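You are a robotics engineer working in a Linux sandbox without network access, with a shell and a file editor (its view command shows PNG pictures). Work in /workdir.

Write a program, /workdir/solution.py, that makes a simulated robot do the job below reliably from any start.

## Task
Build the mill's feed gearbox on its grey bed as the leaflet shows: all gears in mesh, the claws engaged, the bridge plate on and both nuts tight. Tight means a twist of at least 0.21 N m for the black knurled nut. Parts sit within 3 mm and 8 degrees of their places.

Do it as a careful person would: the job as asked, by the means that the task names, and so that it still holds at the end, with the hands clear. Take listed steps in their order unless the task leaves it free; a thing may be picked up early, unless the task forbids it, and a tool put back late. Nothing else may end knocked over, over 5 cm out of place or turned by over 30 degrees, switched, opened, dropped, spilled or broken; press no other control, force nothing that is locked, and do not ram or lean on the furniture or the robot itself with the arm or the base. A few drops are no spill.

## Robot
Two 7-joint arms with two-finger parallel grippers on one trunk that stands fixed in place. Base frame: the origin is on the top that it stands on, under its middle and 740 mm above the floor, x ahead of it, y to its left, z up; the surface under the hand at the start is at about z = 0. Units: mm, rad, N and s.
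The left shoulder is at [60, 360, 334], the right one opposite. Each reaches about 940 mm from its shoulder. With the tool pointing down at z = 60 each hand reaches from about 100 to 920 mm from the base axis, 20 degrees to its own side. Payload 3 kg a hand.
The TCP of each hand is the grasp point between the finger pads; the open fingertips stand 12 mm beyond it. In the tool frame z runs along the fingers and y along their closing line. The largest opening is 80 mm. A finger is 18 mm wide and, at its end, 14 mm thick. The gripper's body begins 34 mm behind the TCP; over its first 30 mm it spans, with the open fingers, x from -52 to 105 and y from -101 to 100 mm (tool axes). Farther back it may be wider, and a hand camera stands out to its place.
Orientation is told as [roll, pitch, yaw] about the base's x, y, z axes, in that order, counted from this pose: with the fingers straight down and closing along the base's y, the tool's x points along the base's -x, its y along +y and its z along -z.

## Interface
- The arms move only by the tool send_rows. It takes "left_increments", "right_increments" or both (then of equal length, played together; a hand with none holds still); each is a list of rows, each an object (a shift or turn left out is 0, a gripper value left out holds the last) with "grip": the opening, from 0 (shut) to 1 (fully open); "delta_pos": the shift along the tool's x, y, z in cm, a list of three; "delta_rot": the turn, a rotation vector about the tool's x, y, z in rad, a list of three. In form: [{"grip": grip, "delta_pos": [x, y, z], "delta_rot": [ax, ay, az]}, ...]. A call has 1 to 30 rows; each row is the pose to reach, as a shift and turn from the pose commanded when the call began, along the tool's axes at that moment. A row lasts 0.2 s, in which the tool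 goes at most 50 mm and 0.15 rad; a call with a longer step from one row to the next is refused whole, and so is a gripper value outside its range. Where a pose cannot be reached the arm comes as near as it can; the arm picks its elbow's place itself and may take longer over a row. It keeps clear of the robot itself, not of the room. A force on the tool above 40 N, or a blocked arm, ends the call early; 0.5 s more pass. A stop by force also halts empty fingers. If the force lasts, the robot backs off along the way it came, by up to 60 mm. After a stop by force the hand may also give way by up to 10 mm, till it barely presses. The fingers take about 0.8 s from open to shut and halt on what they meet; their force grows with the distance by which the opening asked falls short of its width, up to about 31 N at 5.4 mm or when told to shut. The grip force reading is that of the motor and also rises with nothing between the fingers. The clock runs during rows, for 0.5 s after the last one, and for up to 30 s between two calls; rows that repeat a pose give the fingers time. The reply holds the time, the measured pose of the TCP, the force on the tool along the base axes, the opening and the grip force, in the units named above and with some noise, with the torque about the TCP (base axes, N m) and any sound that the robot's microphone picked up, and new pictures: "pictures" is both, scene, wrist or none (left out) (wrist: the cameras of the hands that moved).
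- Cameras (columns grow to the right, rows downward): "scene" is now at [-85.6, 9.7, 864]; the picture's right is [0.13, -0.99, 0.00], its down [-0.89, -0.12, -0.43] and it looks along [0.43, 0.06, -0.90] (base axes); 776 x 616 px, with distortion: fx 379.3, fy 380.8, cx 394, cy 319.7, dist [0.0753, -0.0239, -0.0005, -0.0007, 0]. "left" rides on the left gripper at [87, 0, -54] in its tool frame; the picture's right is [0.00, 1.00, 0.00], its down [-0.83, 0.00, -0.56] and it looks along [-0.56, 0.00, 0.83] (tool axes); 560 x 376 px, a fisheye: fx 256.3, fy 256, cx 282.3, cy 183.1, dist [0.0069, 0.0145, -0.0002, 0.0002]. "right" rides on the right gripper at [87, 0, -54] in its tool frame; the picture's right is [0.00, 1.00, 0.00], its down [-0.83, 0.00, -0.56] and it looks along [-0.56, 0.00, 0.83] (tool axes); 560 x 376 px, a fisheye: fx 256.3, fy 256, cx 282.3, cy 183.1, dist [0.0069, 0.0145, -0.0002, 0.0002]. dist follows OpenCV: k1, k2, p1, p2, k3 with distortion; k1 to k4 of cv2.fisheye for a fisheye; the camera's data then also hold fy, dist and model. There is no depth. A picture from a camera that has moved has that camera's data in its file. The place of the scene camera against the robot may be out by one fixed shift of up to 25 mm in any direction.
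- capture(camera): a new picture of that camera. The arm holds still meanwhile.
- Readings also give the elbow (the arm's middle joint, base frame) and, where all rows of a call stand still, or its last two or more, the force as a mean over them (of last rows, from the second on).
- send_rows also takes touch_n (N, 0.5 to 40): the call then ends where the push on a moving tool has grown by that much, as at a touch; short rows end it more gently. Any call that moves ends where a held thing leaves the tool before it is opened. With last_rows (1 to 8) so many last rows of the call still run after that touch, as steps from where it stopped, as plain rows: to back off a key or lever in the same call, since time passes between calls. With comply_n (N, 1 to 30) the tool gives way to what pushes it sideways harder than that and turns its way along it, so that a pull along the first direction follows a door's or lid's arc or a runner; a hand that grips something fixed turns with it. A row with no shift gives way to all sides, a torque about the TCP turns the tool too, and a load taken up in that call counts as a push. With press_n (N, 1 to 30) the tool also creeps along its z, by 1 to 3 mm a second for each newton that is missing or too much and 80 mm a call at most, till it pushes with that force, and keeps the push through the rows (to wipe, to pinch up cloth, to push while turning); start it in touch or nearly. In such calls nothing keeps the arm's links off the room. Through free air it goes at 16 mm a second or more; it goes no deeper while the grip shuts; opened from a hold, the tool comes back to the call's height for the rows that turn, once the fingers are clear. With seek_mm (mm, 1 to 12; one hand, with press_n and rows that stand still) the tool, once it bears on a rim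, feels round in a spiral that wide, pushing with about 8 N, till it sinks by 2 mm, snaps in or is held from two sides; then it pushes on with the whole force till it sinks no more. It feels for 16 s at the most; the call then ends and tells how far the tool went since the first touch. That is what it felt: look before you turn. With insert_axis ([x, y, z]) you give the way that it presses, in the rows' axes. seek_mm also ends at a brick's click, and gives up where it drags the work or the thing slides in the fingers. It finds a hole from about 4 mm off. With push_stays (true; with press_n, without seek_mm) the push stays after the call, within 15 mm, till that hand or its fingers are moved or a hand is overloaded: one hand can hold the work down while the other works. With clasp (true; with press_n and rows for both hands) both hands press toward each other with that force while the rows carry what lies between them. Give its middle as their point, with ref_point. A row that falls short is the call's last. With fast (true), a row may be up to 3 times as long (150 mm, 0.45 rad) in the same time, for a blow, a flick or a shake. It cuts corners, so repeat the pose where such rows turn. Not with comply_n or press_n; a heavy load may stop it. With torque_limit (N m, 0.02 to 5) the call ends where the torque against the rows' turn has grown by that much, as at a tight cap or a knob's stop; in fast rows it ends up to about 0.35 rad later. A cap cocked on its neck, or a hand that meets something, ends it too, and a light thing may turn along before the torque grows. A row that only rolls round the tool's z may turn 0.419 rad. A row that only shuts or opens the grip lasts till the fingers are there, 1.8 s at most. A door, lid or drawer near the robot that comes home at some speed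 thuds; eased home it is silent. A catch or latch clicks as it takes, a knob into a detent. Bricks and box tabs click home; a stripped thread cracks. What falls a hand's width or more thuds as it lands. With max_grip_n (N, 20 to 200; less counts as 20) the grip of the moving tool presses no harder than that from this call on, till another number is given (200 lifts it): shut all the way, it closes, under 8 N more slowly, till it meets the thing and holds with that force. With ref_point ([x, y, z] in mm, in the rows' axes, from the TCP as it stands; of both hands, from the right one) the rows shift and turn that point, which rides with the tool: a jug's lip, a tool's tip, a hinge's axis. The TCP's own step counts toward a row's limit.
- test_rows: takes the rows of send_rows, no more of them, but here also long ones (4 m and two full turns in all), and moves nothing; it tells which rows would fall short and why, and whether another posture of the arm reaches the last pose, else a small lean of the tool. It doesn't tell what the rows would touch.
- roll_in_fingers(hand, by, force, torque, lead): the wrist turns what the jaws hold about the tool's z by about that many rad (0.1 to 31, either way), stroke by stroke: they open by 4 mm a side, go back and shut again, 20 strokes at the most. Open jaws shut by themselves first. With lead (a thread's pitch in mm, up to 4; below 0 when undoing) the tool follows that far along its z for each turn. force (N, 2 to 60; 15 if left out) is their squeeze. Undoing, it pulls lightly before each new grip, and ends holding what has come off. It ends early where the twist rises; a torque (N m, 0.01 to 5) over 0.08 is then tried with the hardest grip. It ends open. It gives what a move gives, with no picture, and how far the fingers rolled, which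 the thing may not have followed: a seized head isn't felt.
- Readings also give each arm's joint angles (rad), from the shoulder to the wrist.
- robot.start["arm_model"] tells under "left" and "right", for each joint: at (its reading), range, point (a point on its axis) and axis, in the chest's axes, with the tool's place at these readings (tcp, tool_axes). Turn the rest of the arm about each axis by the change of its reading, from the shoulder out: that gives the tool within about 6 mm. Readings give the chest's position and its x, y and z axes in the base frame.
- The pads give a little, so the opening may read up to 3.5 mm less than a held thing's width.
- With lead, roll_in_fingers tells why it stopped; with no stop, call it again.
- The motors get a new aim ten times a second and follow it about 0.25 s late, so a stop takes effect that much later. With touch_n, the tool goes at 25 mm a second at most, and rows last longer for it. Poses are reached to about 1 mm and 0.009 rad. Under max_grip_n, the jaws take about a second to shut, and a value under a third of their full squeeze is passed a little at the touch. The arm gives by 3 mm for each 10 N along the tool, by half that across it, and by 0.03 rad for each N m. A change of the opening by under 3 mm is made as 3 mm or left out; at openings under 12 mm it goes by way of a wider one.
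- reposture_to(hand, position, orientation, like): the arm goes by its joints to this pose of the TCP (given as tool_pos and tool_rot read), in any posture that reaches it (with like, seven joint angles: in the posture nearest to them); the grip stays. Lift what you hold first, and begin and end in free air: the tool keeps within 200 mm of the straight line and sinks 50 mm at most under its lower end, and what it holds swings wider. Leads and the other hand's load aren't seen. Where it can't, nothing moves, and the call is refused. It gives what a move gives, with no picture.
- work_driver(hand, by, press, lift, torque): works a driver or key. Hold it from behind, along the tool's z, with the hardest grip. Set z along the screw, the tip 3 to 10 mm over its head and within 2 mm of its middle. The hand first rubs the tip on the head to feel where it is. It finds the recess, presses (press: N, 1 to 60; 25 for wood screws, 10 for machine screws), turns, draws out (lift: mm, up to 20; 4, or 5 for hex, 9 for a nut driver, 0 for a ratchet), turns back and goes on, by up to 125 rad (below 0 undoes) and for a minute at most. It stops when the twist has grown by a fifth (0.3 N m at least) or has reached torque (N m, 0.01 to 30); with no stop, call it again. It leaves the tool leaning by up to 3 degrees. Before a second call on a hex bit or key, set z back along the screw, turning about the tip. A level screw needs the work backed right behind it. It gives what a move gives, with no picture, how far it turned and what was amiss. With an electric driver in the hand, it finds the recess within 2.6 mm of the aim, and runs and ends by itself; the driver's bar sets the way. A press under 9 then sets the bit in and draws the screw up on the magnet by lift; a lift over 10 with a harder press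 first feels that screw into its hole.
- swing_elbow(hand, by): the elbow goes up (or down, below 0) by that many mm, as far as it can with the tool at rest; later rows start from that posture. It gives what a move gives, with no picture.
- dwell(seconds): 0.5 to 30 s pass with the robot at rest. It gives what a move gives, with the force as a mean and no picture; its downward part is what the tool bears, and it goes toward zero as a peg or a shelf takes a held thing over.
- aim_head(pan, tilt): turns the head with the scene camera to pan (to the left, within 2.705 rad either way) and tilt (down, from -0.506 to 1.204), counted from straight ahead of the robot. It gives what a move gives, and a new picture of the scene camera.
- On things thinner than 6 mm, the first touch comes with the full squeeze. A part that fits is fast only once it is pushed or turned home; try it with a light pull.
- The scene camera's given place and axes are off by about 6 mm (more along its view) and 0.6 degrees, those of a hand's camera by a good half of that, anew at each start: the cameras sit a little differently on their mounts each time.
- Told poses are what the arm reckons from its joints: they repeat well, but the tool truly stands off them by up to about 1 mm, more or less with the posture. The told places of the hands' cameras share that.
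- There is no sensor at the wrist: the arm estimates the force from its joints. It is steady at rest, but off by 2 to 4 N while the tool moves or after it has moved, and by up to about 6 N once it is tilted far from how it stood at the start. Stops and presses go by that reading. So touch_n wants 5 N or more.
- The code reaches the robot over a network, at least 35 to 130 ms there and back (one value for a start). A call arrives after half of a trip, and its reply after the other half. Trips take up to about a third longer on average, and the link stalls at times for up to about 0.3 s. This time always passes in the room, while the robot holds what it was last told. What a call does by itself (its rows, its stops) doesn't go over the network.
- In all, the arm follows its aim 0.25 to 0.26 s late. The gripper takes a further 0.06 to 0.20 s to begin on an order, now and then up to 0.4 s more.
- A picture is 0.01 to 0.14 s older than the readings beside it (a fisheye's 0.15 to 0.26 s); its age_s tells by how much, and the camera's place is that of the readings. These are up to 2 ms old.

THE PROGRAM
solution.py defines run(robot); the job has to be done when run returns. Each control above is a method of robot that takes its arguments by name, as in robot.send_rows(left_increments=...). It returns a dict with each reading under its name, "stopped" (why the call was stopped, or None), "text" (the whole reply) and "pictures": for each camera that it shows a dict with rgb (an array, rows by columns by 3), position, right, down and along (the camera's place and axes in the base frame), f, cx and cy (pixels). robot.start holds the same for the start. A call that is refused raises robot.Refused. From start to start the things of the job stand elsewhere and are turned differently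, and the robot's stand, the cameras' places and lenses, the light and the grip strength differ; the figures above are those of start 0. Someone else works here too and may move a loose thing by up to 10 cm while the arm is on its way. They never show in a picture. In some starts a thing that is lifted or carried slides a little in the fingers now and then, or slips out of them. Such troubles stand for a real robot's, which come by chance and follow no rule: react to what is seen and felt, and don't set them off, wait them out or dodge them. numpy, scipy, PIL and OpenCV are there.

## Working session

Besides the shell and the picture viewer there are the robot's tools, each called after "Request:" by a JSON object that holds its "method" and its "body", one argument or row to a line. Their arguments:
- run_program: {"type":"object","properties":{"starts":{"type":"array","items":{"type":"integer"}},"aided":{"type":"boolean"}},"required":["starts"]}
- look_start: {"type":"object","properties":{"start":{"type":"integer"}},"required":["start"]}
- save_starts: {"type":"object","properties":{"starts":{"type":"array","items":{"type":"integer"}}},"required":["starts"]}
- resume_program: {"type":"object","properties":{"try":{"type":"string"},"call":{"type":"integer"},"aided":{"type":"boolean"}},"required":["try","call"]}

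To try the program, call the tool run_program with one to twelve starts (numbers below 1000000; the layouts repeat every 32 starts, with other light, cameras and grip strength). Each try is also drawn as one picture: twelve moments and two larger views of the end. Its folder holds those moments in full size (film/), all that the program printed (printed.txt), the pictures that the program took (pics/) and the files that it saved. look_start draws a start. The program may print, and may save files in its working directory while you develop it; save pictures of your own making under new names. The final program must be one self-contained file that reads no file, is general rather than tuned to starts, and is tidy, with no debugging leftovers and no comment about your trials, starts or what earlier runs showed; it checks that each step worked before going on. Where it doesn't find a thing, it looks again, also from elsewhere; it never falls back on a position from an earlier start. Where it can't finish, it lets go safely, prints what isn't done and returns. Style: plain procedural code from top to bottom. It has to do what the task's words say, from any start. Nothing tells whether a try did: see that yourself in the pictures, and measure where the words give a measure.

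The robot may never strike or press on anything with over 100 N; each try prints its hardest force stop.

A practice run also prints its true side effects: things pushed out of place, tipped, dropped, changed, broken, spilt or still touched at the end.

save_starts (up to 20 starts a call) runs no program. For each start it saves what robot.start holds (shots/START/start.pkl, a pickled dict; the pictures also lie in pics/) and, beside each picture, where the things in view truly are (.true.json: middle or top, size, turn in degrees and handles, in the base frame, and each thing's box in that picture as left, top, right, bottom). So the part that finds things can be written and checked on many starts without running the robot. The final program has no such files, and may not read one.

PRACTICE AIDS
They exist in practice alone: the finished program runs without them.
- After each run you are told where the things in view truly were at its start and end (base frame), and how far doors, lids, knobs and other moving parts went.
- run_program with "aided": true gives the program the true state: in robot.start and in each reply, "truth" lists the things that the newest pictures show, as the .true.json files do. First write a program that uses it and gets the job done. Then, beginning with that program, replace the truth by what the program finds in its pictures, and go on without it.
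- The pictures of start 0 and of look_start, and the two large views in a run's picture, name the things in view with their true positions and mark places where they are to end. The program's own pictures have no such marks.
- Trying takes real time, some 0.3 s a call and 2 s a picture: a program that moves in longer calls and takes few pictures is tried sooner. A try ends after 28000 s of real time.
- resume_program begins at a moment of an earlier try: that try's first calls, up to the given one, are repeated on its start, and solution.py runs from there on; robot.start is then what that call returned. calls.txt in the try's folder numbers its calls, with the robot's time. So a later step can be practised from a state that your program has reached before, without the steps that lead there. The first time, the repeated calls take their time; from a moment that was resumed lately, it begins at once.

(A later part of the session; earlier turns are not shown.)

Request:
{"method": "run_program", "body": {
  "starts": [122,124,140,131,135,143,149,145,148,153,155,141],
  "aided": true
}}

```text
start 122: the program ran to its end; ended at 1088 s after 682 calls; force stops 0; side effects: none; picture: runs/049_start122/film.png
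truly, at the start (base frame, mm): steel axle middle [247.0, 435.0, 44.0], turned -103.0 degrees; steel axle middle [238.0, 396.0, 44.0], turned -103.0 degrees; flanged bush middle [414.0, 269.0, 24.0], turned 75.0 degrees; steel axle middle [230.0, 357.0, 44.0], turned -103.0 degrees; flanged bush middle [343.0, 268.0, 24.0], turned -98.0 degrees; steel gear middle [281.0, -60.0, 12.0], turned -173.0 degrees; brass gear middle [289.0, -154.0, 12.0], turned 27.0 degrees; short spacer middle [476.0, 88.0, 12.0], turned -48.0 degrees; cream gear middle [391.0, -124.0, 9.0], turned -119.0 degrees; blue pillar middle [456.0, 396.0, 24.0], turned 180.0 degrees; blue pillar middle [459.0, 328.0, 24.0], turned 29.0 degrees; bridge plate middle [387.0, 62.0, 5.0], turned -102.0 degrees; black knurled nut middle [165.0, 313.0, 9.0], turned -98.0 degrees; gearbox leaflet middle [631.0, 150.0, 133.0], turned -90.0 degrees; axle stand middle [238.0, 396.0, 10.0], turned -103.0 degrees
truly, at the end (base frame, mm): steel axle middle [267.0, 210.0, 43.0], turned 153.0 degrees; flanged bush middle [267.0, 210.0, 44.0], turned 98.0 degrees; steel axle middle [267.0, 157.0, 43.0], turned 147.0 degrees; steel axle middle [267.0, 105.0, 43.0], turned -57.0 degrees; black gear middle [267.0, 211.0, 45.0], turned 78.0 degrees; steel gear middle [267.0, 157.0, 36.0], turned 124.0 degrees; brass gear middle [267.0, 158.0, 54.0], turned 114.0 degrees; cream gear middle [267.0, 106.0, 56.0], turned -104.0 degrees; blue pillar middle [267.0, 42.0, 44.0], turned 135.0 degrees; blue pillar middle [267.0, 258.0, 44.0], turned 29.0 degrees; bridge plate middle [267.0, 150.0, 72.0], turned -90.0 degrees; black knurled nut middle [165.0, 313.0, 9.0], turned -98.0 degrees; black knurled nut middle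 [267.0, 258.0, 86.0], turned 62.0 degrees; axle stand middle [238.0, 396.0, 10.0], turned -102.0 degrees; gearbox leaflet middle [622.0, 298.0, 133.0], turned -86.0 degrees; bridge clamp middle [237.0, 830.0, 10.0], turned -94.0 degrees
Stopped: no way to take the nut. Not done: nut.

start 124: the program ran to its end; ended at 527 s after 794 calls; force stops 1, the hardest at 40 N; side effects: none; picture: runs/049_start124/film.png
truly, at the start (base frame, mm): steel axle middle [140.0, 161.0, 44.0], turned -70.0 degrees; flanged bush middle [187.0, -128.0, 24.0], turned 115.0 degrees; steel axle middle [153.0, 123.0, 44.0], turned -70.0 degrees; flanged bush middle [326.0, 168.0, 24.0], turned 57.0 degrees; steel axle middle [167.0, 86.0, 44.0], turned -70.0 degrees; flanged bush middle [70.0, 250.0, 24.0], turned 163.0 degrees; black gear middle [237.0, -260.0, 21.0], turned 113.0 degrees; steel gear middle [91.0, -227.0, 12.0], turned 151.0 degrees; brass gear middle [316.0, -320.0, 12.0], turned -79.0 degrees; short spacer middle [474.0, -373.0, 12.0], turned -118.0 degrees; cream gear middle [419.0, -216.0, 9.0], turned 41.0 degrees; blue pillar middle [444.0, 136.0, 24.0], turned -126.0 degrees; blue pillar middle [460.0, 34.0, 24.0], turned 40.0 degrees; bridge plate middle [335.0, -81.0, 5.0], turned -91.0 degrees; black knurled nut middle [408.0, 49.0, 9.0], turned 176.0 degrees; black knurled nut middle [394.0, -349.0, 9.0], turned 28.0 degrees
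truly, at the end (base frame, mm): steel axle middle [267.0, -95.0, 43.0], turned -145.0 degrees; flanged bush middle [267.0, -43.0, 44.0], turned 11.0 degrees; steel axle middle [267.0, -43.0, 43.0], turned -100.0 degrees; flanged bush middle [267.0, 10.0, 44.0], turned 57.0 degrees; steel axle middle [267.0, 10.0, 43.0], turned -84.0 degrees; flanged bush middle [70.0, 250.0, 24.0], turned 163.0 degrees; black gear middle [237.0, -260.0, 21.0], turned 113.0 degrees; steel gear middle [91.0, -227.0, 12.0], turned 151.0 degrees; brass gear middle [316.0, -320.0, 12.0], turned -79.0 degrees; short spacer middle [474.0, -373.0, 12.0], turned -118.0 degrees; cream gear middle [419.0, -216.0, 9.0], turned 41.0 degrees; blue pillar middle [444.0, 136.0, 24.0], turned -126.0 degrees; blue pillar middle [460.0, 34.0, 24.0], turned 40.0 degrees; bridge plate middle [340.0, 258.0, 5.0], turned -180.0 degrees; black knurled nut middle [408.0, 49.0, 9.0], turned 176.0 degrees; black knurled nut middle [394.0, -349.0, 9.0], turned 28.0 degrees
Stopped: the bush could not be set in. Not done: bush, black gear, steel gear, spacer, brass gear, cream gear, pillar, pillar, plate, nut, nut.

start 140: the program ran to its end; ended at 1854 s after 1216 calls; force stops 0; side effects: none; picture: runs/049_start140/film.png
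truly, at the start (base frame, mm): steel axle middle [263.0, 579.0, 44.0], turned -104.0 degrees; flanged bush middle [93.0, 543.0, 24.0], turned -107.0 degrees; steel axle middle [253.0, 540.0, 44.0], turned -104.0 degrees; flanged bush middle [458.0, 340.0, 24.0], turned 85.0 degrees; steel axle middle [243.0, 501.0, 44.0], turned -104.0 degrees; flanged bush middle [348.0, 641.0, 24.0], turned 150.0 degrees; black gear middle [397.0, -75.0, 21.0], turned -34.0 degrees; steel gear middle [276.0, 10.0, 12.0], turned 14.0 degrees; short spacer middle [184.0, 290.0, 12.0], turned 140.0 degrees; cream gear middle [388.0, 18.0, 9.0], turned 17.0 degrees; blue pillar middle [214.0, 377.0, 24.0], turned 112.0 degrees; blue pillar middle [341.0, 460.0, 24.0], turned 9.0 degrees; bridge plate middle [392.0, 287.0, 5.0], turned 91.0 degrees; black knurled nut middle [432.0, 485.0, 9.0], turned -70.0 degrees; black knurled nut middle [177.0, 60.0, 9.0], turned 3.0 degrees; gearbox leaflet middle [607.0, 188.0, 133.0], turned -91.0 degrees
truly, at the end (base frame, mm): bridge plate middle [267.0, 250.0, 72.0], turned -90.0 degrees; black knurled nut middle [267.0, 143.0, 86.0], turned -96.0 degrees; handwheel leaflet middle [631.0, -430.0, 133.0], turned -90.0 degrees; gearbox leaflet middle [607.0, 188.0, 133.0], turned -91.0 degrees; brass washer middle [402.0, -380.0, 3.0], turned -90.0 degrees
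The gearbox is built.

start 131: the program ran to its end; ended at 1320 s after 821 calls; force stops 0; side effects: none; picture: runs/049_start131/film.png
truly, at the start (base frame, mm): steel axle middle [277.0, 227.0, 44.0], turned -53.0 degrees; flanged bush middle [445.0, 179.0, 24.0], turned -19.0 degrees; steel axle middle [301.0, 195.0, 44.0], turned -53.0 degrees; flanged bush middle [526.0, 245.0, 24.0], turned 19.0 degrees; steel axle middle [325.0, 163.0, 44.0], turned -53.0 degrees; flanged bush middle [340.0, 352.0, 24.0], turned 47.0 degrees; black gear middle [349.0, -218.0, 21.0], turned 168.0 degrees; steel gear middle [166.0, 33.0, 12.0], turned 47.0 degrees; brass gear middle [393.0, -290.0, 12.0], turned 123.0 degrees; short spacer middle [338.0, -20.0, 12.0], turned -56.0 degrees; cream gear middle [121.0, -145.0, 9.0], turned -121.0 degrees; blue pillar middle [133.0, 203.0, 24.0], turned 66.0 degrees; blue pillar middle [445.0, -192.0, 24.0], turned 85.0 degrees; bridge plate middle [397.0, -26.0, 5.0], turned -85.0 degrees; black knurled nut middle [338.0, -139.0, 9.0], turned 84.0 degrees; black knurled nut middle [344.0, -432.0, 9.0], turned 108.0 degrees
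truly, at the end (base frame, mm): steel axle middle [267.0, -95.0, 43.0], turned -83.0 degrees; steel axle middle [267.0, -43.0, 43.0], turned -100.0 degrees; steel axle middle [267.0, 10.0, 43.0], turned -98.0 degrees; flanged bush middle [267.0, -95.0, 44.0], turned 1.0 degrees; black gear middle [266.0, 10.0, 45.0], turned 147.0 degrees; steel gear middle [267.0, -43.0, 36.0], turned 77.0 degrees; brass gear middle [267.0, -43.0, 54.0], turned -159.0 degrees; short spacer middle [267.0, -95.0, 36.0], turned -155.0 degrees; cream gear middle [267.0, -96.0, 56.0], turned -76.0 degrees; blue pillar middle [267.0, -157.0, 44.0], turned -126.0 degrees; blue pillar middle [267.0, 58.0, 44.0], turned 130.0 degrees; bridge plate middle [267.0, -50.0, 72.0], turned -90.0 degrees; black knurled nut middle [267.0, 57.0, 86.0], turned 9.0 degrees; black knurled nut middle [267.0, -158.0, 86.0], turned 158.0 degrees; gearbox leaflet middle [625.0, -104.0, 133.0], turned -95.0 degrees; graduated dial middle [252.0, -500.0, 10.0], turned -90.0 degrees
The gearbox is built.

start 135: the program ran to its end; ended at 1584 s after 996 calls; force stops 0; side effects: none; picture: runs/049_start135/film.png
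truly, at the start (base frame, mm): steel axle middle [55.0, 219.0, 44.0], turned -66.0 degrees; flanged bush middle [120.0, 68.0, 24.0], turned 8.0 degrees; steel axle middle [71.0, 182.0, 44.0], turned -66.0 degrees; flanged bush middle [281.0, 54.0, 24.0], turned -12.0 degrees; steel axle middle [88.0, 146.0, 44.0], turned -66.0 degrees; flanged bush middle [439.0, 152.0, 24.0], turned -69.0 degrees; black gear middle [445.0, -274.0, 21.0], turned 80.0 degrees; steel gear middle [236.0, -311.0, 12.0], turned -35.0 degrees; brass gear middle [119.0, -109.0, 12.0], turned -153.0 degrees; short spacer middle [432.0, -89.0, 12.0], turned 80.0 degrees; cream gear middle [396.0, -186.0, 9.0], turned -74.0 degrees; blue pillar middle [376.0, 243.0, 24.0], turned 96.0 degrees; blue pillar middle [253.0, 300.0, 24.0], turned 77.0 degrees; bridge plate middle [336.0, 31.0, 5.0], turned -92.0 degrees; black knurled nut middle [245.0, 250.0, 9.0], turned 119.0 degrees; black knurled nut middle [159.0, -210.0, 9.0], turned 159.0 degrees
truly, at the end (base frame, mm): steel axle middle [145.0, -48.0, 16.0], turned 92.0 degrees; steel axle middle [217.0, 8.0, 43.0], turned -77.0 degrees; flanged bush middle [220.0, -46.0, 44.0], turned 67.0 degrees; steel axle middle [217.0, 60.0, 43.0], turned -80.0 degrees; black gear middle [216.0, 61.0, 45.0], turned 78.0 degrees; steel gear middle [218.0, 8.0, 36.0], turned 138.0 degrees; brass gear middle [218.0, 8.0, 54.0], turned 157.0 degrees; cream gear middle [220.0, -46.0, 56.0], turned -45.0 degrees; blue pillar middle [217.0, 107.0, 44.0], turned 111.0 degrees; blue pillar middle [217.0, -108.0, 44.0], turned 32.0 degrees; bridge plate middle [217.0, 0.0, 72.0], turned -90.0 degrees; black knurled nut middle [217.0, -107.0, 86.0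], turned 167.0 degrees; black knurled nut middle [217.0, 108.0, 86.0], turned -74.0 degrees; gearbox leaflet middle [587.0, 12.0, 133.0], turned -92.0 degrees; axle stand middle [78.0, 183.0, 10.0], turned -69.0 degrees; graduated dial middle [202.0, -450.0, 10.0], turned -90.0 degrees
The gearbox is built.

start 143: the program ran to its end; ended at 1497 s after 1005 calls; force stops 0; side effects: none; picture: runs/049_start143/film.png
truly, at the start (base frame, mm): steel axle middle [239.0, 295.0, 44.0], turned -95.0 degrees; flanged bush middle [302.0, 293.0, 24.0], turned -47.0 degrees; steel axle middle [235.0, 255.0, 44.0], turned -95.0 degrees; flanged bush middle [135.0, 255.0, 24.0], turned 64.0 degrees; steel axle middle [232.0, 215.0, 44.0], turned -95.0 degrees; flanged bush middle [387.0, 371.0, 24.0], turned 110.0 degrees; black gear middle [475.0, 5.0, 21.0], turned -35.0 degrees; steel gear middle [173.0, 91.0, 12.0], turned 105.0 degrees; brass gear middle [267.0, -366.0, 12.0], turned 134.0 degrees; short spacer middle [422.0, -79.0, 12.0], turned 14.0 degrees; cream gear middle [159.0, -172.0, 9.0], turned -44.0 degrees; blue pillar middle [462.0, 169.0, 24.0], turned 149.0 degrees; blue pillar middle [406.0, 35.0, 24.0], turned 57.0 degrees; bridge plate middle [470.0, 251.0, 5.0], turned 0.0 degrees; black knurled nut middle [402.0, 146.0, 9.0], turned 157.0 degrees; black knurled nut middle [392.0, -173.0, 9.0], turned -139.0 degrees
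truly, at the end (base frame, mm): black gear middle [267.0, 61.0, 45.0], turned 38.0 degrees; steel gear middle [267.0, 7.0, 36.0], turned -139.0 degrees; blue pillar middle [267.0, 107.0, 44.0], turned 119.0 degrees; bridge plate middle [267.0, 0.0, 72.0], turned -90.0 degrees; black knurled nut middle [267.0, -107.0, 86.0], turned 128.0 degrees; gearbox leaflet middle [631.0, 0.0, 133.0], turned -90.0 degrees
The gearbox is built.

start 149: the program ran to its end; ended at 1442 s after 887 calls; force stops 0; side effects: none; picture: runs/049_start149/film.png
truly, at the start (base frame, mm): steel axle middle [247.0, 811.0, 44.0], turned -87.0 degrees; flanged bush middle [161.0, 703.0, 24.0], turned 12.0 degrees; steel axle middle [249.0, 771.0, 44.0], turned -87.0 degrees; flanged bush middle [127.0, 630.0, 24.0], turned -63.0 degrees; steel axle middle [251.0, 731.0, 44.0], turned -87.0 degrees; flanged bush middle [331.0, 738.0, 24.0], turned -64.0 degrees; steel gear middle [189.0, 290.0, 12.0], turned 164.0 degrees; brass gear middle [103.0, 468.0, 12.0], turned 163.0 degrees; short spacer middle [355.0, 197.0, 12.0], turned -129.0 degrees; cream gear middle [469.0, 521.0, 9.0], turned -89.0 degrees; blue pillar middle [475.0, 594.0, 24.0], turned -55.0 degrees; blue pillar middle [43.0, 745.0, 24.0], turned -152.0 degrees; bridge plate middle [363.0, 540.0, 5.0], turned -103.0 degrees; black knurled nut middle [210.0, 607.0, 9.0], turned 53.0 degrees; black knurled nut middle [404.0, 745.0, 9.0], turned 58.0 degrees; handwheel leaflet middle [631.0, -130.0, 133.0], turned -90.0 degrees
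truly, at the end (base frame, mm): steel gear middle [267.0, 558.0, 36.0], turned -69.0 degrees; bridge plate middle [267.0, 550.0, 72.0], turned -90.0 degrees; black knurled nut middle [267.0, 443.0, 86.0], turned 62.0 degrees; gearbox leaflet middle [633.0, 573.0, 133.0], turned -89.0 degrees; axle stand middle [249.0, 770.0, 10.0], turned -87.0 degrees; graduated dial middle [252.0, 100.0, 10.0], turned -90.0 degrees
The gearbox is built.

start 145: the program ran to its end; ended at 1469 s after 945 calls; force stops 0; side effects: none; picture: runs/049_start145/film.png
truly, at the start (base frame, mm): steel axle middle [240.0, 113.0, 44.0], turned -84.0 degrees; flanged bush middle [82.0, 132.0, 24.0], turned 71.0 degrees; steel axle middle [244.0, 73.0, 44.0], turned -84.0 degrees; flanged bush middle [196.0, -142.0, 24.0], turned 113.0 degrees; steel axle middle [248.0, 33.0, 44.0], turned -84.0 degrees; flanged bush middle [353.0, -1.0, 24.0], turned -177.0 degrees; black gear middle [470.0, -368.0, 21.0], turned -22.0 degrees; steel gear middle [161.0, -464.0, 12.0], turned 169.0 degrees; brass gear middle [303.0, -514.0, 12.0], turned 49.0 degrees; short spacer middle [367.0, -445.0, 12.0], turned 64.0 degrees; cream gear middle [250.0, -362.0, 9.0], turned 89.0 degrees; blue pillar middle [129.0, -12.0, 24.0], turned -93.0 degrees; blue pillar middle [180.0, -57.0, 24.0], turned -40.0 degrees; bridge plate middle [354.0, -166.0, 5.0], turned -91.0 degrees; black knurled nut middle [426.0, 73.0, 9.0], turned 89.0 degrees; black knurled nut middle [470.0, -44.0, 9.0], turned 128.0 degrees
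truly, at the end (base frame, mm): black gear middle [268.0, -89.0, 45.0], turned 14.0 degrees; steel gear middle [267.0, -143.0, 36.0], turned -54.0 degrees; brass gear middle [267.0, -142.0, 54.0], turned 167.0 degrees; cream gear middle [268.0, -195.0, 56.0], turned -177.0 degrees; blue pillar middle [267.0, -42.0, 44.0], turned -152.0 degrees; blue pillar middle [267.0, -258.0, 44.0], turned -116.0 degrees; bridge plate middle [267.0, -150.0, 72.0], turned -90.0 degrees; black knurled nut middle [267.0, -42.0, 86.0], turned 58.0 degrees; black knurled nut middle [267.0, -257.0, 86.0], turned 70.0 degrees; gearbox leaflet middle [618.0, -99.0, 133.0], turned -89.0 degrees; black collar middle [242.0, -690.0, 6.0], turned -90.0 degrees; axle stand middle [244.0, 74.0, 10.0], turned -84.0 degrees; graduated dial middle [252.0, -600.0, 10.0], turned -90.0 degrees
The gearbox is built.

start 148: the program ran to its end; ended at 1372 s after 863 calls; force stops 0; side effects: none; picture: runs/049_start148/film.png
truly, at the start (base frame, mm): steel axle middle [180.0, 139.0, 44.0], turned -113.0 degrees; flanged bush middle [505.0, 47.0, 24.0], turned 134.0 degrees; steel axle middle [165.0, 102.0, 44.0], turned -113.0 degrees; flanged bush middle [149.0, 250.0, 24.0], turned -150.0 degrees; steel axle middle [149.0, 65.0, 44.0], turned -113.0 degrees; flanged bush middle [377.0, 167.0, 24.0], turned 178.0 degrees; black gear middle [313.0, -318.0, 21.0], turned 160.0 degrees; steel gear middle [433.0, -328.0, 12.0], turned 3.0 degrees; brass gear middle [193.0, -336.0, 12.0], turned 136.0 degrees; short spacer middle [466.0, -121.0, 12.0], turned -127.0 degrees; cream gear middle [125.0, -66.0, 9.0], turned 121.0 degrees; blue pillar middle [379.0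, 275.0, 24.0], turned -98.0 degrees; blue pillar middle [313.0, 233.0, 24.0], turned -6.0 degrees; bridge plate middle [349.0, -109.0, 5.0], turned -95.0 degrees; black knurled nut middle [411.0, 222.0, 9.0], turned 15.0 degrees; black knurled nut middle [479.0, -31.0, 9.0], turned 0.0 degrees
truly, at the end (base frame, mm): black gear middle [267.0, 10.0, 45.0], turned 162.0 degrees; steel gear middle [267.0, -42.0, 36.0], turned 2.0 degrees; brass gear middle [267.0, -42.0, 54.0], turned -116.0 degrees; cream gear middle [267.0, -96.0, 56.0], turned 91.0 degrees; blue pillar middle [267.0, 58.0, 44.0], turned -128.0 degrees; blue pillar middle [267.0, -158.0, 44.0], turned -96.0 degrees; bridge plate middle [267.0, -50.0, 72.0], turned -90.0 degrees; black knurled nut middle [267.0, 58.0, 86.0], turned 28.0 degrees; black knurled nut middle [267.0, -157.0, 86.0], turned -64.0 degrees; axle stand middle [164.0, 100.0, 10.0], turned -113.0 degrees; gearbox leaflet middle [638.0, -31.0, 133.0], turned -91.0 degrees; graduated dial middle [252.0, -500.0, 10.0], turned -90.0 degrees
The gearbox is built.

start 153: the program ran to its end; ended at 1620 s after 1021 calls; force stops 0; side effects: none; picture: runs/049_start153/film.png
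truly, at the start (base frame, mm): steel axle middle [247.0, 237.0, 44.0], turned -96.0 degrees; flanged bush middle [169.0, 276.0, 24.0], turned 126.0 degrees; steel axle middle [243.0, 197.0, 44.0], turned -96.0 degrees; flanged bush middle [136.0, 59.0, 24.0], turned 11.0 degrees; steel axle middle [238.0, 157.0, 44.0], turned -96.0 degrees; flanged bush middle [505.0, 237.0, 24.0], turned -145.0 degrees; black gear middle [336.0, -366.0, 21.0], turned 93.0 degrees; steel gear middle [63.0, -108.0, 12.0], turned -7.0 degrees; brass gear middle [376.0, -153.0, 12.0], turned 106.0 degrees; short spacer middle [453.0, -353.0, 12.0], turned 19.0 degrees; cream gear middle [423.0, -273.0, 9.0], turned -148.0 degrees; blue pillar middle [227.0, 90.0, 24.0], turned 56.0 degrees; blue pillar middle [458.0, -50.0, 24.0], turned -45.0 degrees; bridge plate middle [349.0, 41.0, 5.0], turned -74.0 degrees; black knurled nut middle [466.0, -106.0, 9.0], turned -52.0 degrees; black knurled nut middle [307.0, -232.0, 9.0], turned 107.0 degrees
truly, at the end (base frame, mm): flanged bush middle [267.0, -95.0, 44.0], turned 155.0 degrees; black gear middle [267.0, 10.0, 45.0], turned 86.0 degrees; steel gear middle [266.0, -42.0, 36.0], turned 53.0 degrees; brass gear middle [266.0, -42.0, 54.0], turned 154.0 degrees; short spacer middle [267.0, -95.0, 36.0], turned -10.0 degrees; cream gear middle [268.0, -96.0, 56.0], turned 123.0 degrees; blue pillar middle [267.0, -158.0, 44.0], turned 57.0 degrees; blue pillar middle [267.0, 57.0, 44.0], turned -90.0 degrees; bridge plate middle [267.0, -50.0, 72.0], turned -90.0 degrees; black knurled nut middle [267.0, 58.0, 86.0], turned 103.0 degrees; black knurled nut middle [267.0, -158.0, 86.0], turned -93.0 degrees; gearbox leaflet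 middle [637.0, -36.0, 133.0], turned -90.0 degrees; graduated dial middle [252.0, -500.0, 10.0], turned -90.0 degrees; axle stand middle [242.0, 195.0, 10.0], turned -96.0 degrees
The gearbox is built.

start 155: the program ran to its end; ended at 1469 s after 956 calls; force stops 0; side effects: none; picture: runs/049_start155/film.png
truly, at the start (base frame, mm): steel axle middle [136.0, 56.0, 44.0], turned -77.0 degrees; flanged bush middle [194.0, -165.0, 24.0], turned -71.0 degrees; steel axle middle [144.0, 17.0, 44.0], turned -77.0 degrees; flanged bush middle [455.0, 149.0, 24.0], turned 81.0 degrees; steel axle middle [153.0, -22.0, 44.0], turned -77.0 degrees; flanged bush middle [214.0, 184.0, 24.0], turned 79.0 degrees; black gear middle [377.0, -465.0, 21.0], turned 156.0 degrees; steel gear middle [472.0, 30.0, 12.0], turned -175.0 degrees; brass gear middle [177.0, -330.0, 12.0], turned -107.0 degrees; short spacer middle [269.0, -281.0, 12.0], turned -22.0 degrees; cream gear middle [461.0, -357.0, 9.0], turned 174.0 degrees; blue pillar middle [217.0, 62.0, 24.0], turned -161.0 degrees; blue pillar middle [377.0, 258.0, 24.0], turned 69.0 degrees; bridge plate middle [362.0, -102.0, 5.0], turned 92.0 degrees; black knurled nut middle [181.0, 255.0, 9.0], turned -63.0 degrees; black knurled nut middle [305.0, 145.0, 9.0], turned -87.0 degrees
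truly, at the end (base frame, mm): steel axle middle [267.0, -145.0, 43.0], turned -48.0 degrees; steel axle middle [267.0, -40.0, 43.0], turned -137.0 degrees; steel axle middle [267.0, -93.0, 43.0], turned -48.0 degrees; black gear middle [267.0, -39.0, 45.0], turned -14.0 degrees; steel gear middle [267.0, -93.0, 36.0], turned 65.0 degrees; brass gear middle [267.0, -93.0, 54.0], turned 174.0 degrees; cream gear middle [267.0, -144.0, 56.0], turned -141.0 degrees; blue pillar middle [267.0, -208.0, 44.0], turned -177.0 degrees; blue pillar middle [267.0, 7.0, 44.0], turned 39.0 degrees; bridge plate middle [267.0, -100.0, 72.0], turned -90.0 degrees; black knurled nut middle [267.0, -208.0, 86.0], turned 95.0 degrees; black knurled nut middle [267.0, 7.0, 86.0], turned -83.0 degrees; gearbox leaflet middle [634.0, -57.0, 133.0], turned -91.0 degrees; axle stand middle [144.0, 17.0, 10.0], turned -77.0 degrees; graduated dial middle [252.0, -550.0, 10.0], turned -90.0 degrees
The gearbox is built.

start 141: the program ran to its end; ended at 572 s after 410 calls; force stops 6, the hardest at 40 N; side effects: none; picture: runs/049_start141/film.png
truly, at the start (base frame, mm): steel axle middle [127.0, 25.0, 44.0], turned -89.0 degrees; flanged bush middle [124.0, 151.0, 24.0], turned 63.0 degrees; steel axle middle [128.0, -15.0, 44.0], turned -89.0 degrees; flanged bush middle [162.0, 101.0, 24.0], turned 50.0 degrees; steel axle middle [129.0, -55.0, 44.0], turned -89.0 degrees; flanged bush middle [178.0, 178.0, 24.0], turned 109.0 degrees; black gear middle [346.0, -308.0, 21.0], turned 125.0 degrees; steel gear middle [208.0, -398.0, 12.0], turned -99.0 degrees; brass gear middle [473.0, -487.0, 12.0], turned 62.0 degrees; short spacer middle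 [464.0, -124.0, 12.0], turned 50.0 degrees; cream gear middle [457.0, -354.0, 9.0], turned 153.0 degrees; blue pillar middle [238.0, -5.0, 24.0], turned 109.0 degrees; blue pillar middle [335.0, 31.0, 24.0], turned 177.0 degrees; bridge plate middle [398.0, -59.0, 5.0], turned -89.0 degrees; black knurled nut middle [389.0, 192.0, 9.0], turned -47.0 degrees; black knurled nut middle [139.0, -133.0, 9.0], turned -87.0 degrees
truly, at the end (base frame, mm): flanged bush middle [267.0, -143.0, 44.0], turned -148.0 degrees; flanged bush middle [267.0, -195.0, 44.0], turned -7.0 degrees; black gear middle [267.0, -90.0, 45.0], turned 95.0 degrees; steel gear middle [640.0, -564.0, 12.0], turned 112.0 degrees; brass gear middle [473.0, -487.0, 12.0], turned 62.0 degrees; short spacer middle [464.0, -124.0, 12.0], turned 50.0 degrees; cream gear middle [424.0, -316.0, 9.0], turned 174.0 degrees; blue pillar middle [238.0, -5.0, 24.0], turned 109.0 degrees; blue pillar middle [335.0, 31.0, 24.0], turned 177.0 degrees; bridge plate middle [398.0, -59.0, 5.0], turned -89.0 degrees; black knurled nut middle [389.0, 192.0, 9.0], turned -47.0 degrees; black knurled nut middle [139.0, -133.0, 9.0], turned -87.0 degrees; handwheel leaflet middle [632.0, -817.0, 133.0], turned -96.0 degrees; red handwheel middle [402.0, -640.0, 34.0], turned -90.0 degrees; brass washer middle [402.0, -780.0, 3.0], turned -90.0 degrees; gearbox leaflet middle [630.0, -165.0, 133.0], turned -90.0 degrees
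Stopped: no free place to put the steel gear down. Not done: steel gear, spacer, brass gear, cream gear, pillar, pillar, plate, nut, nut.
```

```bash
cd /workdir; echo == 141; grep -vE "stock|mount|studs|^bed" runs/049_start141/log.txt | cut -c1-210 | tail -60
```

```text
== 141
   way not clear [ 636.9 -559.3  194.6] [500.52 138.72 194.86] [ 18.  10.  -5. -24. -44. -55. -60. -61. -62. -61. -61. -62. -62. -62. -60. -57. -37. -25. -25. -17.   1.  22.  51.  99.  99.]
   way not clear [ 636.9 -559.3  194.6] [337.97 -45.04 279.75] [ 18.  17.  20.  15.   6.  -2. -14. -24. -24. -25. -22. -17.  -8.   1.  11.  21.  39.  64.  99.  99.  99.  99.  99.  99.  99.]
   way not clear [ 636.9 -559.3  194.6] [500.52 138.72 194.86] [ 18.  10.  -5. -24. -44. -55. -60. -61. -62. -61. -61. -62. -62. -62. -60. -57. -37. -25. -25. -17.   1.  22.  51.  99.  99.]
   way not clear [ 636.9 -559.3  194.6] [338.01 -45.35 279.9 ] [ 18.  21.  16.   3. -11. -22. -24. -27. -25. -20. -13.  -9.  -9.  -9.  -9.   0.  16.  54.  83.  99.  99.  99.  99.  99.  99.]
   way not clear [ 636.9 -559.3  194.6] [500.52 138.72 194.86] [ 18.  10.  -5. -24. -44. -55. -60. -61. -62. -61. -61. -62. -62. -62. -60. -57. -37. -25. -25. -17.   1.  22.  51.  99.  99.]
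   way not clear [ 636.9 -559.3  194.6] [481.56 137.15 194.75] [ 18.  11.   7.  -5. -32. -46. -59. -61. -61. -60. -60. -62. -64. -61. -63. -62. -63. -59. -41. -25.  -9.   2.  26.  53.  99.]
   way not clear [ 636.9 -559.3  194.6] [ 457.14 -497.29  279.92] [18. 12. 11. 22. 25. 32. 44. 43. 32. 22. 18. 22. 32. 41. 99. 99. 99. 99. 99. 99. 99. 99. 99. 99. 99.]
   way not clear [ 636.9 -559.3  194.6] [481.56 137.15 194.75] [ 18.  11.   7.  -5. -32. -46. -59. -61. -61. -60. -60. -62. -64. -61. -63. -62. -63. -59. -41. -25.  -9.   2.  26.  53.  99.]
   way not clear [ 636.9 -559.3  194.6] [ 456.99 -497.03  279.75] [18. 14.  5.  5.  3.  2.  5.  7.  8. 11. 15. 22. 26. 32. 48. 52. 99. 99. 99. 99. 99. 99. 99. 99. 99.]
   way not clear [ 636.9 -559.3  194.6] [481.56 137.15 194.75] [ 18.  11.   7.  -5. -32. -46. -59. -61. -61. -60. -60. -62. -64. -61. -63. -62. -63. -59. -41. -25.  -9.   2.  26.  53.  99.]
   way not clear [ 636.9 -559.3  194.6] [331.71 -39.62 279.75] [ 18.  18.  19.  14.   5.  -4. -16. -24. -25. -23. -21. -15.  -8.   2.  12.  22.  40.  71.  99.  99.  99.  99.  99.  99.  99.]
   way not clear [ 636.9 -559.3  194.6] [481.56 137.15 194.75] [ 18.  11.   7.  -5. -32. -46. -59. -61. -61. -60. -60. -62. -64. -61. -63. -62. -63. -59. -41. -25.  -9.   2.  26.  53.  99.]
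   way not clear [ 636.9 -559.3  194.6] [331.51 -39.77 279.83] [ 18.  10.   7.  -1. -14. -15. -15. -11.  -7.  -3.   2.   9.  13.  22.  34.  46.  54.  75.  99.  99.  99.  99.  99.  99.  99.]
   way not clear [ 636.9 -559.3  194.6] [481.56 137.15 194.75] [ 18.  11.   7.  -5. -32. -46. -59. -61. -61. -60. -60. -62. -64. -61. -63. -62. -63. -59. -41. -25.  -9.   2.  26.  53.  99.]
   way not clear [ 636.9 -559.3  194.6] [501.22 156.22 194.73] [ 18.  16.  12.  -0. -20. -37. -49. -57. -61. -60. -60. -61. -61. -62. -62. -60. -60. -53. -41. -28.  -9.  -9.  -7.  66.  75.]
   way not clear [ 636.9 -559.3  194.6] [ 457.14 -497.29  279.92] [18. 12. 11. 22. 25. 32. 44. 43. 32. 22. 18. 22. 32. 41. 99. 99. 99. 99. 99. 99. 99. 99. 99. 99. 99.]
   way not clear [ 636.9 -559.3  194.6] [501.22 156.22 194.73] [ 18.  16.  12.  -0. -20. -37. -49. -57. -61. -60. -60. -61. -61. -62. -62. -60. -60. -53. -41. -28.  -9.  -9.  -7.  66.  75.]
   way not clear [ 636.9 -559.3  194.6] [ 456.99 -497.03  279.75] [18. 14.  5.  5.  3.  2.  5.  7.  8. 11. 15. 22. 26. 32. 48. 52. 99. 99. 99. 99. 99. 99. 99. 99. 99.]
   way not clear [ 636.9 -559.3  194.6] [501.22 156.22 194.73] [ 18.  16.  12.  -0. -20. -37. -49. -57. -61. -60. -60. -61. -61. -62. -62. -60. -60. -53. -41. -28.  -9.  -9.  -7.  66.  75.]
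   way not clear [ 636.9 -559.3  194.6] [333.   -40.71 279.75] [ 18.  18.  20.  14.   5.  -3. -16. -25. -25. -23. -21. -16.  -7.   1.  11.  21.  40.  71.  99.  99.  99.  99.  99.  99.  99.]
   way not clear [ 636.9 -559.3  194.6] [501.22 156.22 194.73] [ 18.  16.  12.  -0. -20. -37. -49. -57. -61. -60. -60. -61. -61. -62. -62. -60. -60. -53. -41. -28.  -9.  -9.  -7.  66.  75.]
   way not clear [ 636.9 -559.3  194.6] [332.82 -40.73 279.8 ] [ 18.  16.  15.  10.  -1.  -9. -13.  -8.  -4.  -4.   0.   8.  16.  20.  29.  40.  51.  68.  94.  99.  99.  99.  99.  99.  99.]
   way not clear [ 636.9 -559.3  194.6] [501.22 156.22 194.73] [ 18.  16.  12.  -0. -20. -37. -49. -57. -61. -60. -60. -61. -61. -62. -62. -60. -60. -53. -41. -28.  -9.  -9.  -7.  66.  75.]
   way not clear [ 636.9 -559.3  194.6] [501.58 137.15 194.77] [ 18.   9.   3. -10. -34. -52. -61. -62. -61. -63. -61. -62. -61. -63. -61. -62. -62. -62. -48. -35.  -9.   7.  30.  45.  51.]
   way not clear [ 636.9 -559.3  194.6] [ 457.14 -497.29  279.92] [18. 12. 11. 22. 25. 32. 44. 43. 32. 22. 18. 22. 32. 41. 99. 99. 99. 99. 99. 99. 99. 99. 99. 99. 99.]
   way not clear [ 636.9 -559.3  194.6] [501.58 137.15 194.77] [ 18.   9.   3. -10. -34. -52. -61. -62. -61. -63. -61. -62. -61. -63. -61. -62. -62. -62. -48. -35.  -9.   7.  30.  45.  51.]
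   way not clear [ 636.9 -559.3  194.6] [ 456.99 -497.03  279.75] [18. 14.  5.  5.  3.  2.  5.  7.  8. 11. 15. 22. 26. 32. 48. 52. 99. 99. 99. 99. 99. 99. 99. 99. 99.]
   way not clear [ 636.9 -559.3  194.6] [501.58 137.15 194.77] [ 18.   9.   3. -10. -34. -52. -61. -62. -61. -63. -61. -62. -61. -63. -61. -62. -62. -62. -48. -35.  -9.   7.  30.  45.  51.]
   way not clear [ 636.9 -559.3  194.6] [338.98 -45.93 279.75] [ 18.  17.  20.  15.   6.  -1. -13. -25. -24. -25. -21. -16.  -9.   0.  10.  20.  39.  65.  99.  99.  99.  99.  99.  99.  99.]
   way not clear [ 636.9 -559.3  194.6] [501.58 137.15 194.77] [ 18.   9.   3. -10. -34. -52. -61. -62. -61. -63. -61. -62. -61. -63. -61. -62. -62. -62. -48. -35.  -9.   7.  30.  45.  51.]
   way not clear [ 636.9 -559.3  194.6] [338.78 -46.09 279.82] [ 18.  10.   8.  -1. -12. -15. -14. -10.  -6.  -3.   3.  10.  14.  22.  31.  42.  58.  81.  99.  99.  99.  99.  99.  99.  99.]
   way not clear [ 636.9 -559.3  194.6] [501.58 137.15 194.77] [ 18.   9.   3. -10. -34. -52. -61. -62. -61. -63. -61. -62. -61. -63. -61. -62. -62. -62. -48. -35.  -9.   7.  30.  45.  51.]
   way not clear [ 636.9 -559.3  194.6] [500.52 138.72 194.86] [ 18.  10.  -5. -24. -44. -55. -60. -61. -62. -61. -61. -62. -62. -62. -60. -57. -37. -25. -25. -17.   1.  22.  51.  99.  99.]
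   way not clear [ 636.9 -559.3  194.6] [ 457.14 -497.29  279.92] [18. 12. 11. 22. 25. 32. 44. 43. 32. 22. 18. 22. 32. 41. 99. 99. 99. 99. 99. 99. 99. 99. 99. 99. 99.]
   way not clear [ 636.9 -559.3  194.6] [500.52 138.72 194.86] [ 18.  10.  -5. -24. -44. -55. -60. -61. -62. -61. -61. -62. -62. -62. -60. -57. -37. -25. -25. -17.   1.  22.  51.  99.  99.]
   way not clear [ 636.9 -559.3  194.6] [ 456.99 -497.03  279.75] [18. 14.  5.  5.  3.  2.  5.  7.  8. 11. 15. 22. 26. 32. 48. 52. 99. 99. 99. 99. 99. 99. 99. 99. 99.]
   way not clear [ 636.9 -559.3  194.6] [500.52 138.72 194.86] [ 18.  10.  -5. -24. -44. -55. -60. -61. -62. -61. -61. -62. -62. -62. -60. -57. -37. -25. -25. -17.   1.  22.  51.  99.  99.]
   way not clear [ 636.9 -559.3  194.6] [337.97 -45.04 279.75] [ 18.  17.  20.  15.   6.  -2. -14. -24. -24. -25. -22. -17.  -8.   1.  11.  21.  39.  64.  99.  99.  99.  99.  99.  99.  99.]
   way not clear [ 636.9 -559.3  194.6] [500.52 138.72 194.86] [ 18.  10.  -5. -24. -44. -55. -60. -61. -62. -61. -61. -62. -62. -62. -60. -57. -37. -25. -25. -17.   1.  22.  51.  99.  99.]
   way not clear [ 636.9 -559.3  194.6] [338.01 -45.35 279.9 ] [ 18.  21.  16.   3. -11. -22. -24. -27. -25. -20. -13.  -9.  -9.  -9.  -9.   0.  16.  54.  83.  99.  99.  99.  99.  99.  99.]
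   way not clear [ 636.9 -559.3  194.6] [500.52 138.72 194.86] [ 18.  10.  -5. -24. -44. -55. -60. -61. -62. -61. -61. -62. -62. -62. -60. -57. -37. -25. -25. -17.   1.  22.  51.  99.  99.]
   way not clear [ 636.9 -559.3  194.6] [481.56 137.15 194.75] [ 18.  11.   7.  -5. -32. -46. -59. -61. -61. -60. -60. -62. -64. -61. -63. -62. -63. -59. -41. -25.  -9.   2.  26.  53.  99.]
   way not clear [ 636.9 -559.3  194.6] [ 457.14 -497.29  279.92] [18. 12. 11. 22. 25. 32. 44. 43. 32. 22. 18. 22. 32. 41. 99. 99. 99. 99. 99. 99. 99. 99. 99. 99. 99.]
   way not clear [ 636.9 -559.3  194.6] [481.56 137.15 194.75] [ 18.  11.   7.  -5. -32. -46. -59. -61. -61. -60. -60. -62. -64. -61. -63. -62. -63. -59. -41. -25.  -9.   2.  26.  53.  99.]
   way not clear [ 636.9 -559.3  194.6] [ 456.99 -497.03  279.75] [18. 14.  5.  5.  3.  2.  5.  7.  8. 11. 15. 22. 26. 32. 48. 52. 99. 99. 99. 99. 99. 99. 99. 99. 99.]
   way not clear [ 636.9 -559.3  194.6] [481.56 137.15 194.75] [ 18.  11.   7.  -5. -32. -46. -59. -61. -61. -60. -60. -62. -64. -61. -63. -62. -63. -59. -41. -25.  -9.   2.  26.  53.  99.]
   way not clear [ 636.9 -559.3  194.6] [331.71 -39.62 279.75] [ 18.  18.  19.  14.   5.  -4. -16. -24. -25. -23. -21. -15.  -8.   2.  12.  22.  40.  71.  99.  99.  99.  99.  99.  99.  99.]
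   way not clear [ 636.9 -559.3  194.6] [481.56 137.15 194.75] [ 18.  11.   7.  -5. -32. -46. -59. -61. -61. -60. -60. -62. -64. -61. -63. -62. -63. -59. -41. -25.  -9.   2.  26.  53.  99.]
   way not clear [ 636.9 -559.3  194.6] [331.51 -39.77 279.83] [ 18.  10.   7.  -1. -14. -15. -15. -11.  -7.  -3.   2.   9.  13.  22.  34.  46.  54.  75.  99.  99.  99.  99.  99.  99.  99.]
   way not clear [ 636.9 -559.3  194.6] [481.56 137.15 194.75] [ 18.  11.   7.  -5. -32. -46. -59. -61. -61. -60. -60. -62. -64. -61. -63. -62. -63. -59. -41. -25.  -9.   2.  26.  53.  99.]
   way not clear [ 636.9 -559.3  194.6] [501.22 156.22 194.73] [ 18.  16.  12.  -0. -20. -37. -49. -57. -61. -60. -60. -61. -61. -62. -62. -60. -60. -53. -41. -28.  -9.  -9.  -7.  66.  75.]
   way not clear [ 636.9 -559.3  194.6] [ 457.14 -497.29  279.92] [18. 12. 11. 22. 25. 32. 44. 43. 32. 22. 18. 22. 32. 41. 99. 99. 99. 99. 99. 99. 99. 99. 99. 99. 99.]
   way not clear [ 636.9 -559.3  194.6] [501.22 156.22 194.73] [ 18.  16.  12.  -0. -20. -37. -49. -57. -61. -60. -60. -61. -61. -62. -62. -60. -60. -53. -41. -28.  -9.  -9.  -7.  66.  75.]
   way not clear [ 636.9 -559.3  194.6] [ 456.99 -497.03  279.75] [18. 14.  5.  5.  3.  2.  5.  7.  8. 11. 15. 22. 26. 32. 48. 52. 99. 99. 99. 99. 99. 99. 99. 99. 99.]
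   way not clear [ 636.9 -559.3  194.6] [501.22 156.22 194.73] [ 18.  16.  12.  -0. -20. -37. -49. -57. -61. -60. -60. -61. -61. -62. -62. -60. -60. -53. -41. -28.  -9.  -9.  -7.  66.  75.]
   way not clear [ 636.9 -559.3  194.6] [333.   -40.71 279.75] [ 18.  18.  20.  14.   5.  -3. -16. -25. -25. -23. -21. -16.  -7.   1.  11.  21.  40.  71.  99.  99.  99.  99.  99.  99.  99.]
   way not clear [ 636.9 -559.3  194.6] [501.22 156.22 194.73] [ 18.  16.  12.  -0. -20. -37. -49. -57. -61. -60. -60. -61. -61. -62. -62. -60. -60. -53. -41. -28.  -9.  -9.  -7.  66.  75.]
   way not clear [ 636.9 -559.3  194.6] [332.82 -40.73 279.8 ] [ 18.  16.  15.  10.  -1.  -9. -13.  -8.  -4.  -4.   0.   8.  16.  20.  29.  40.  51.  68.  94.  99.  99.  99.  99.  99.  99.]
   way not clear [ 636.9 -559.3  194.6] [501.22 156.22 194.73] [ 18.  16.  12.  -0. -20. -37. -49. -57. -61. -60. -60. -61. -61. -62. -62. -60. -60. -53. -41. -28.  -9.  -9.  -7.  66.  75.]
   down [-0.3 -0.5 24.9] stopped in row 4 ( [-1.2, 3.4, 3.5]
```

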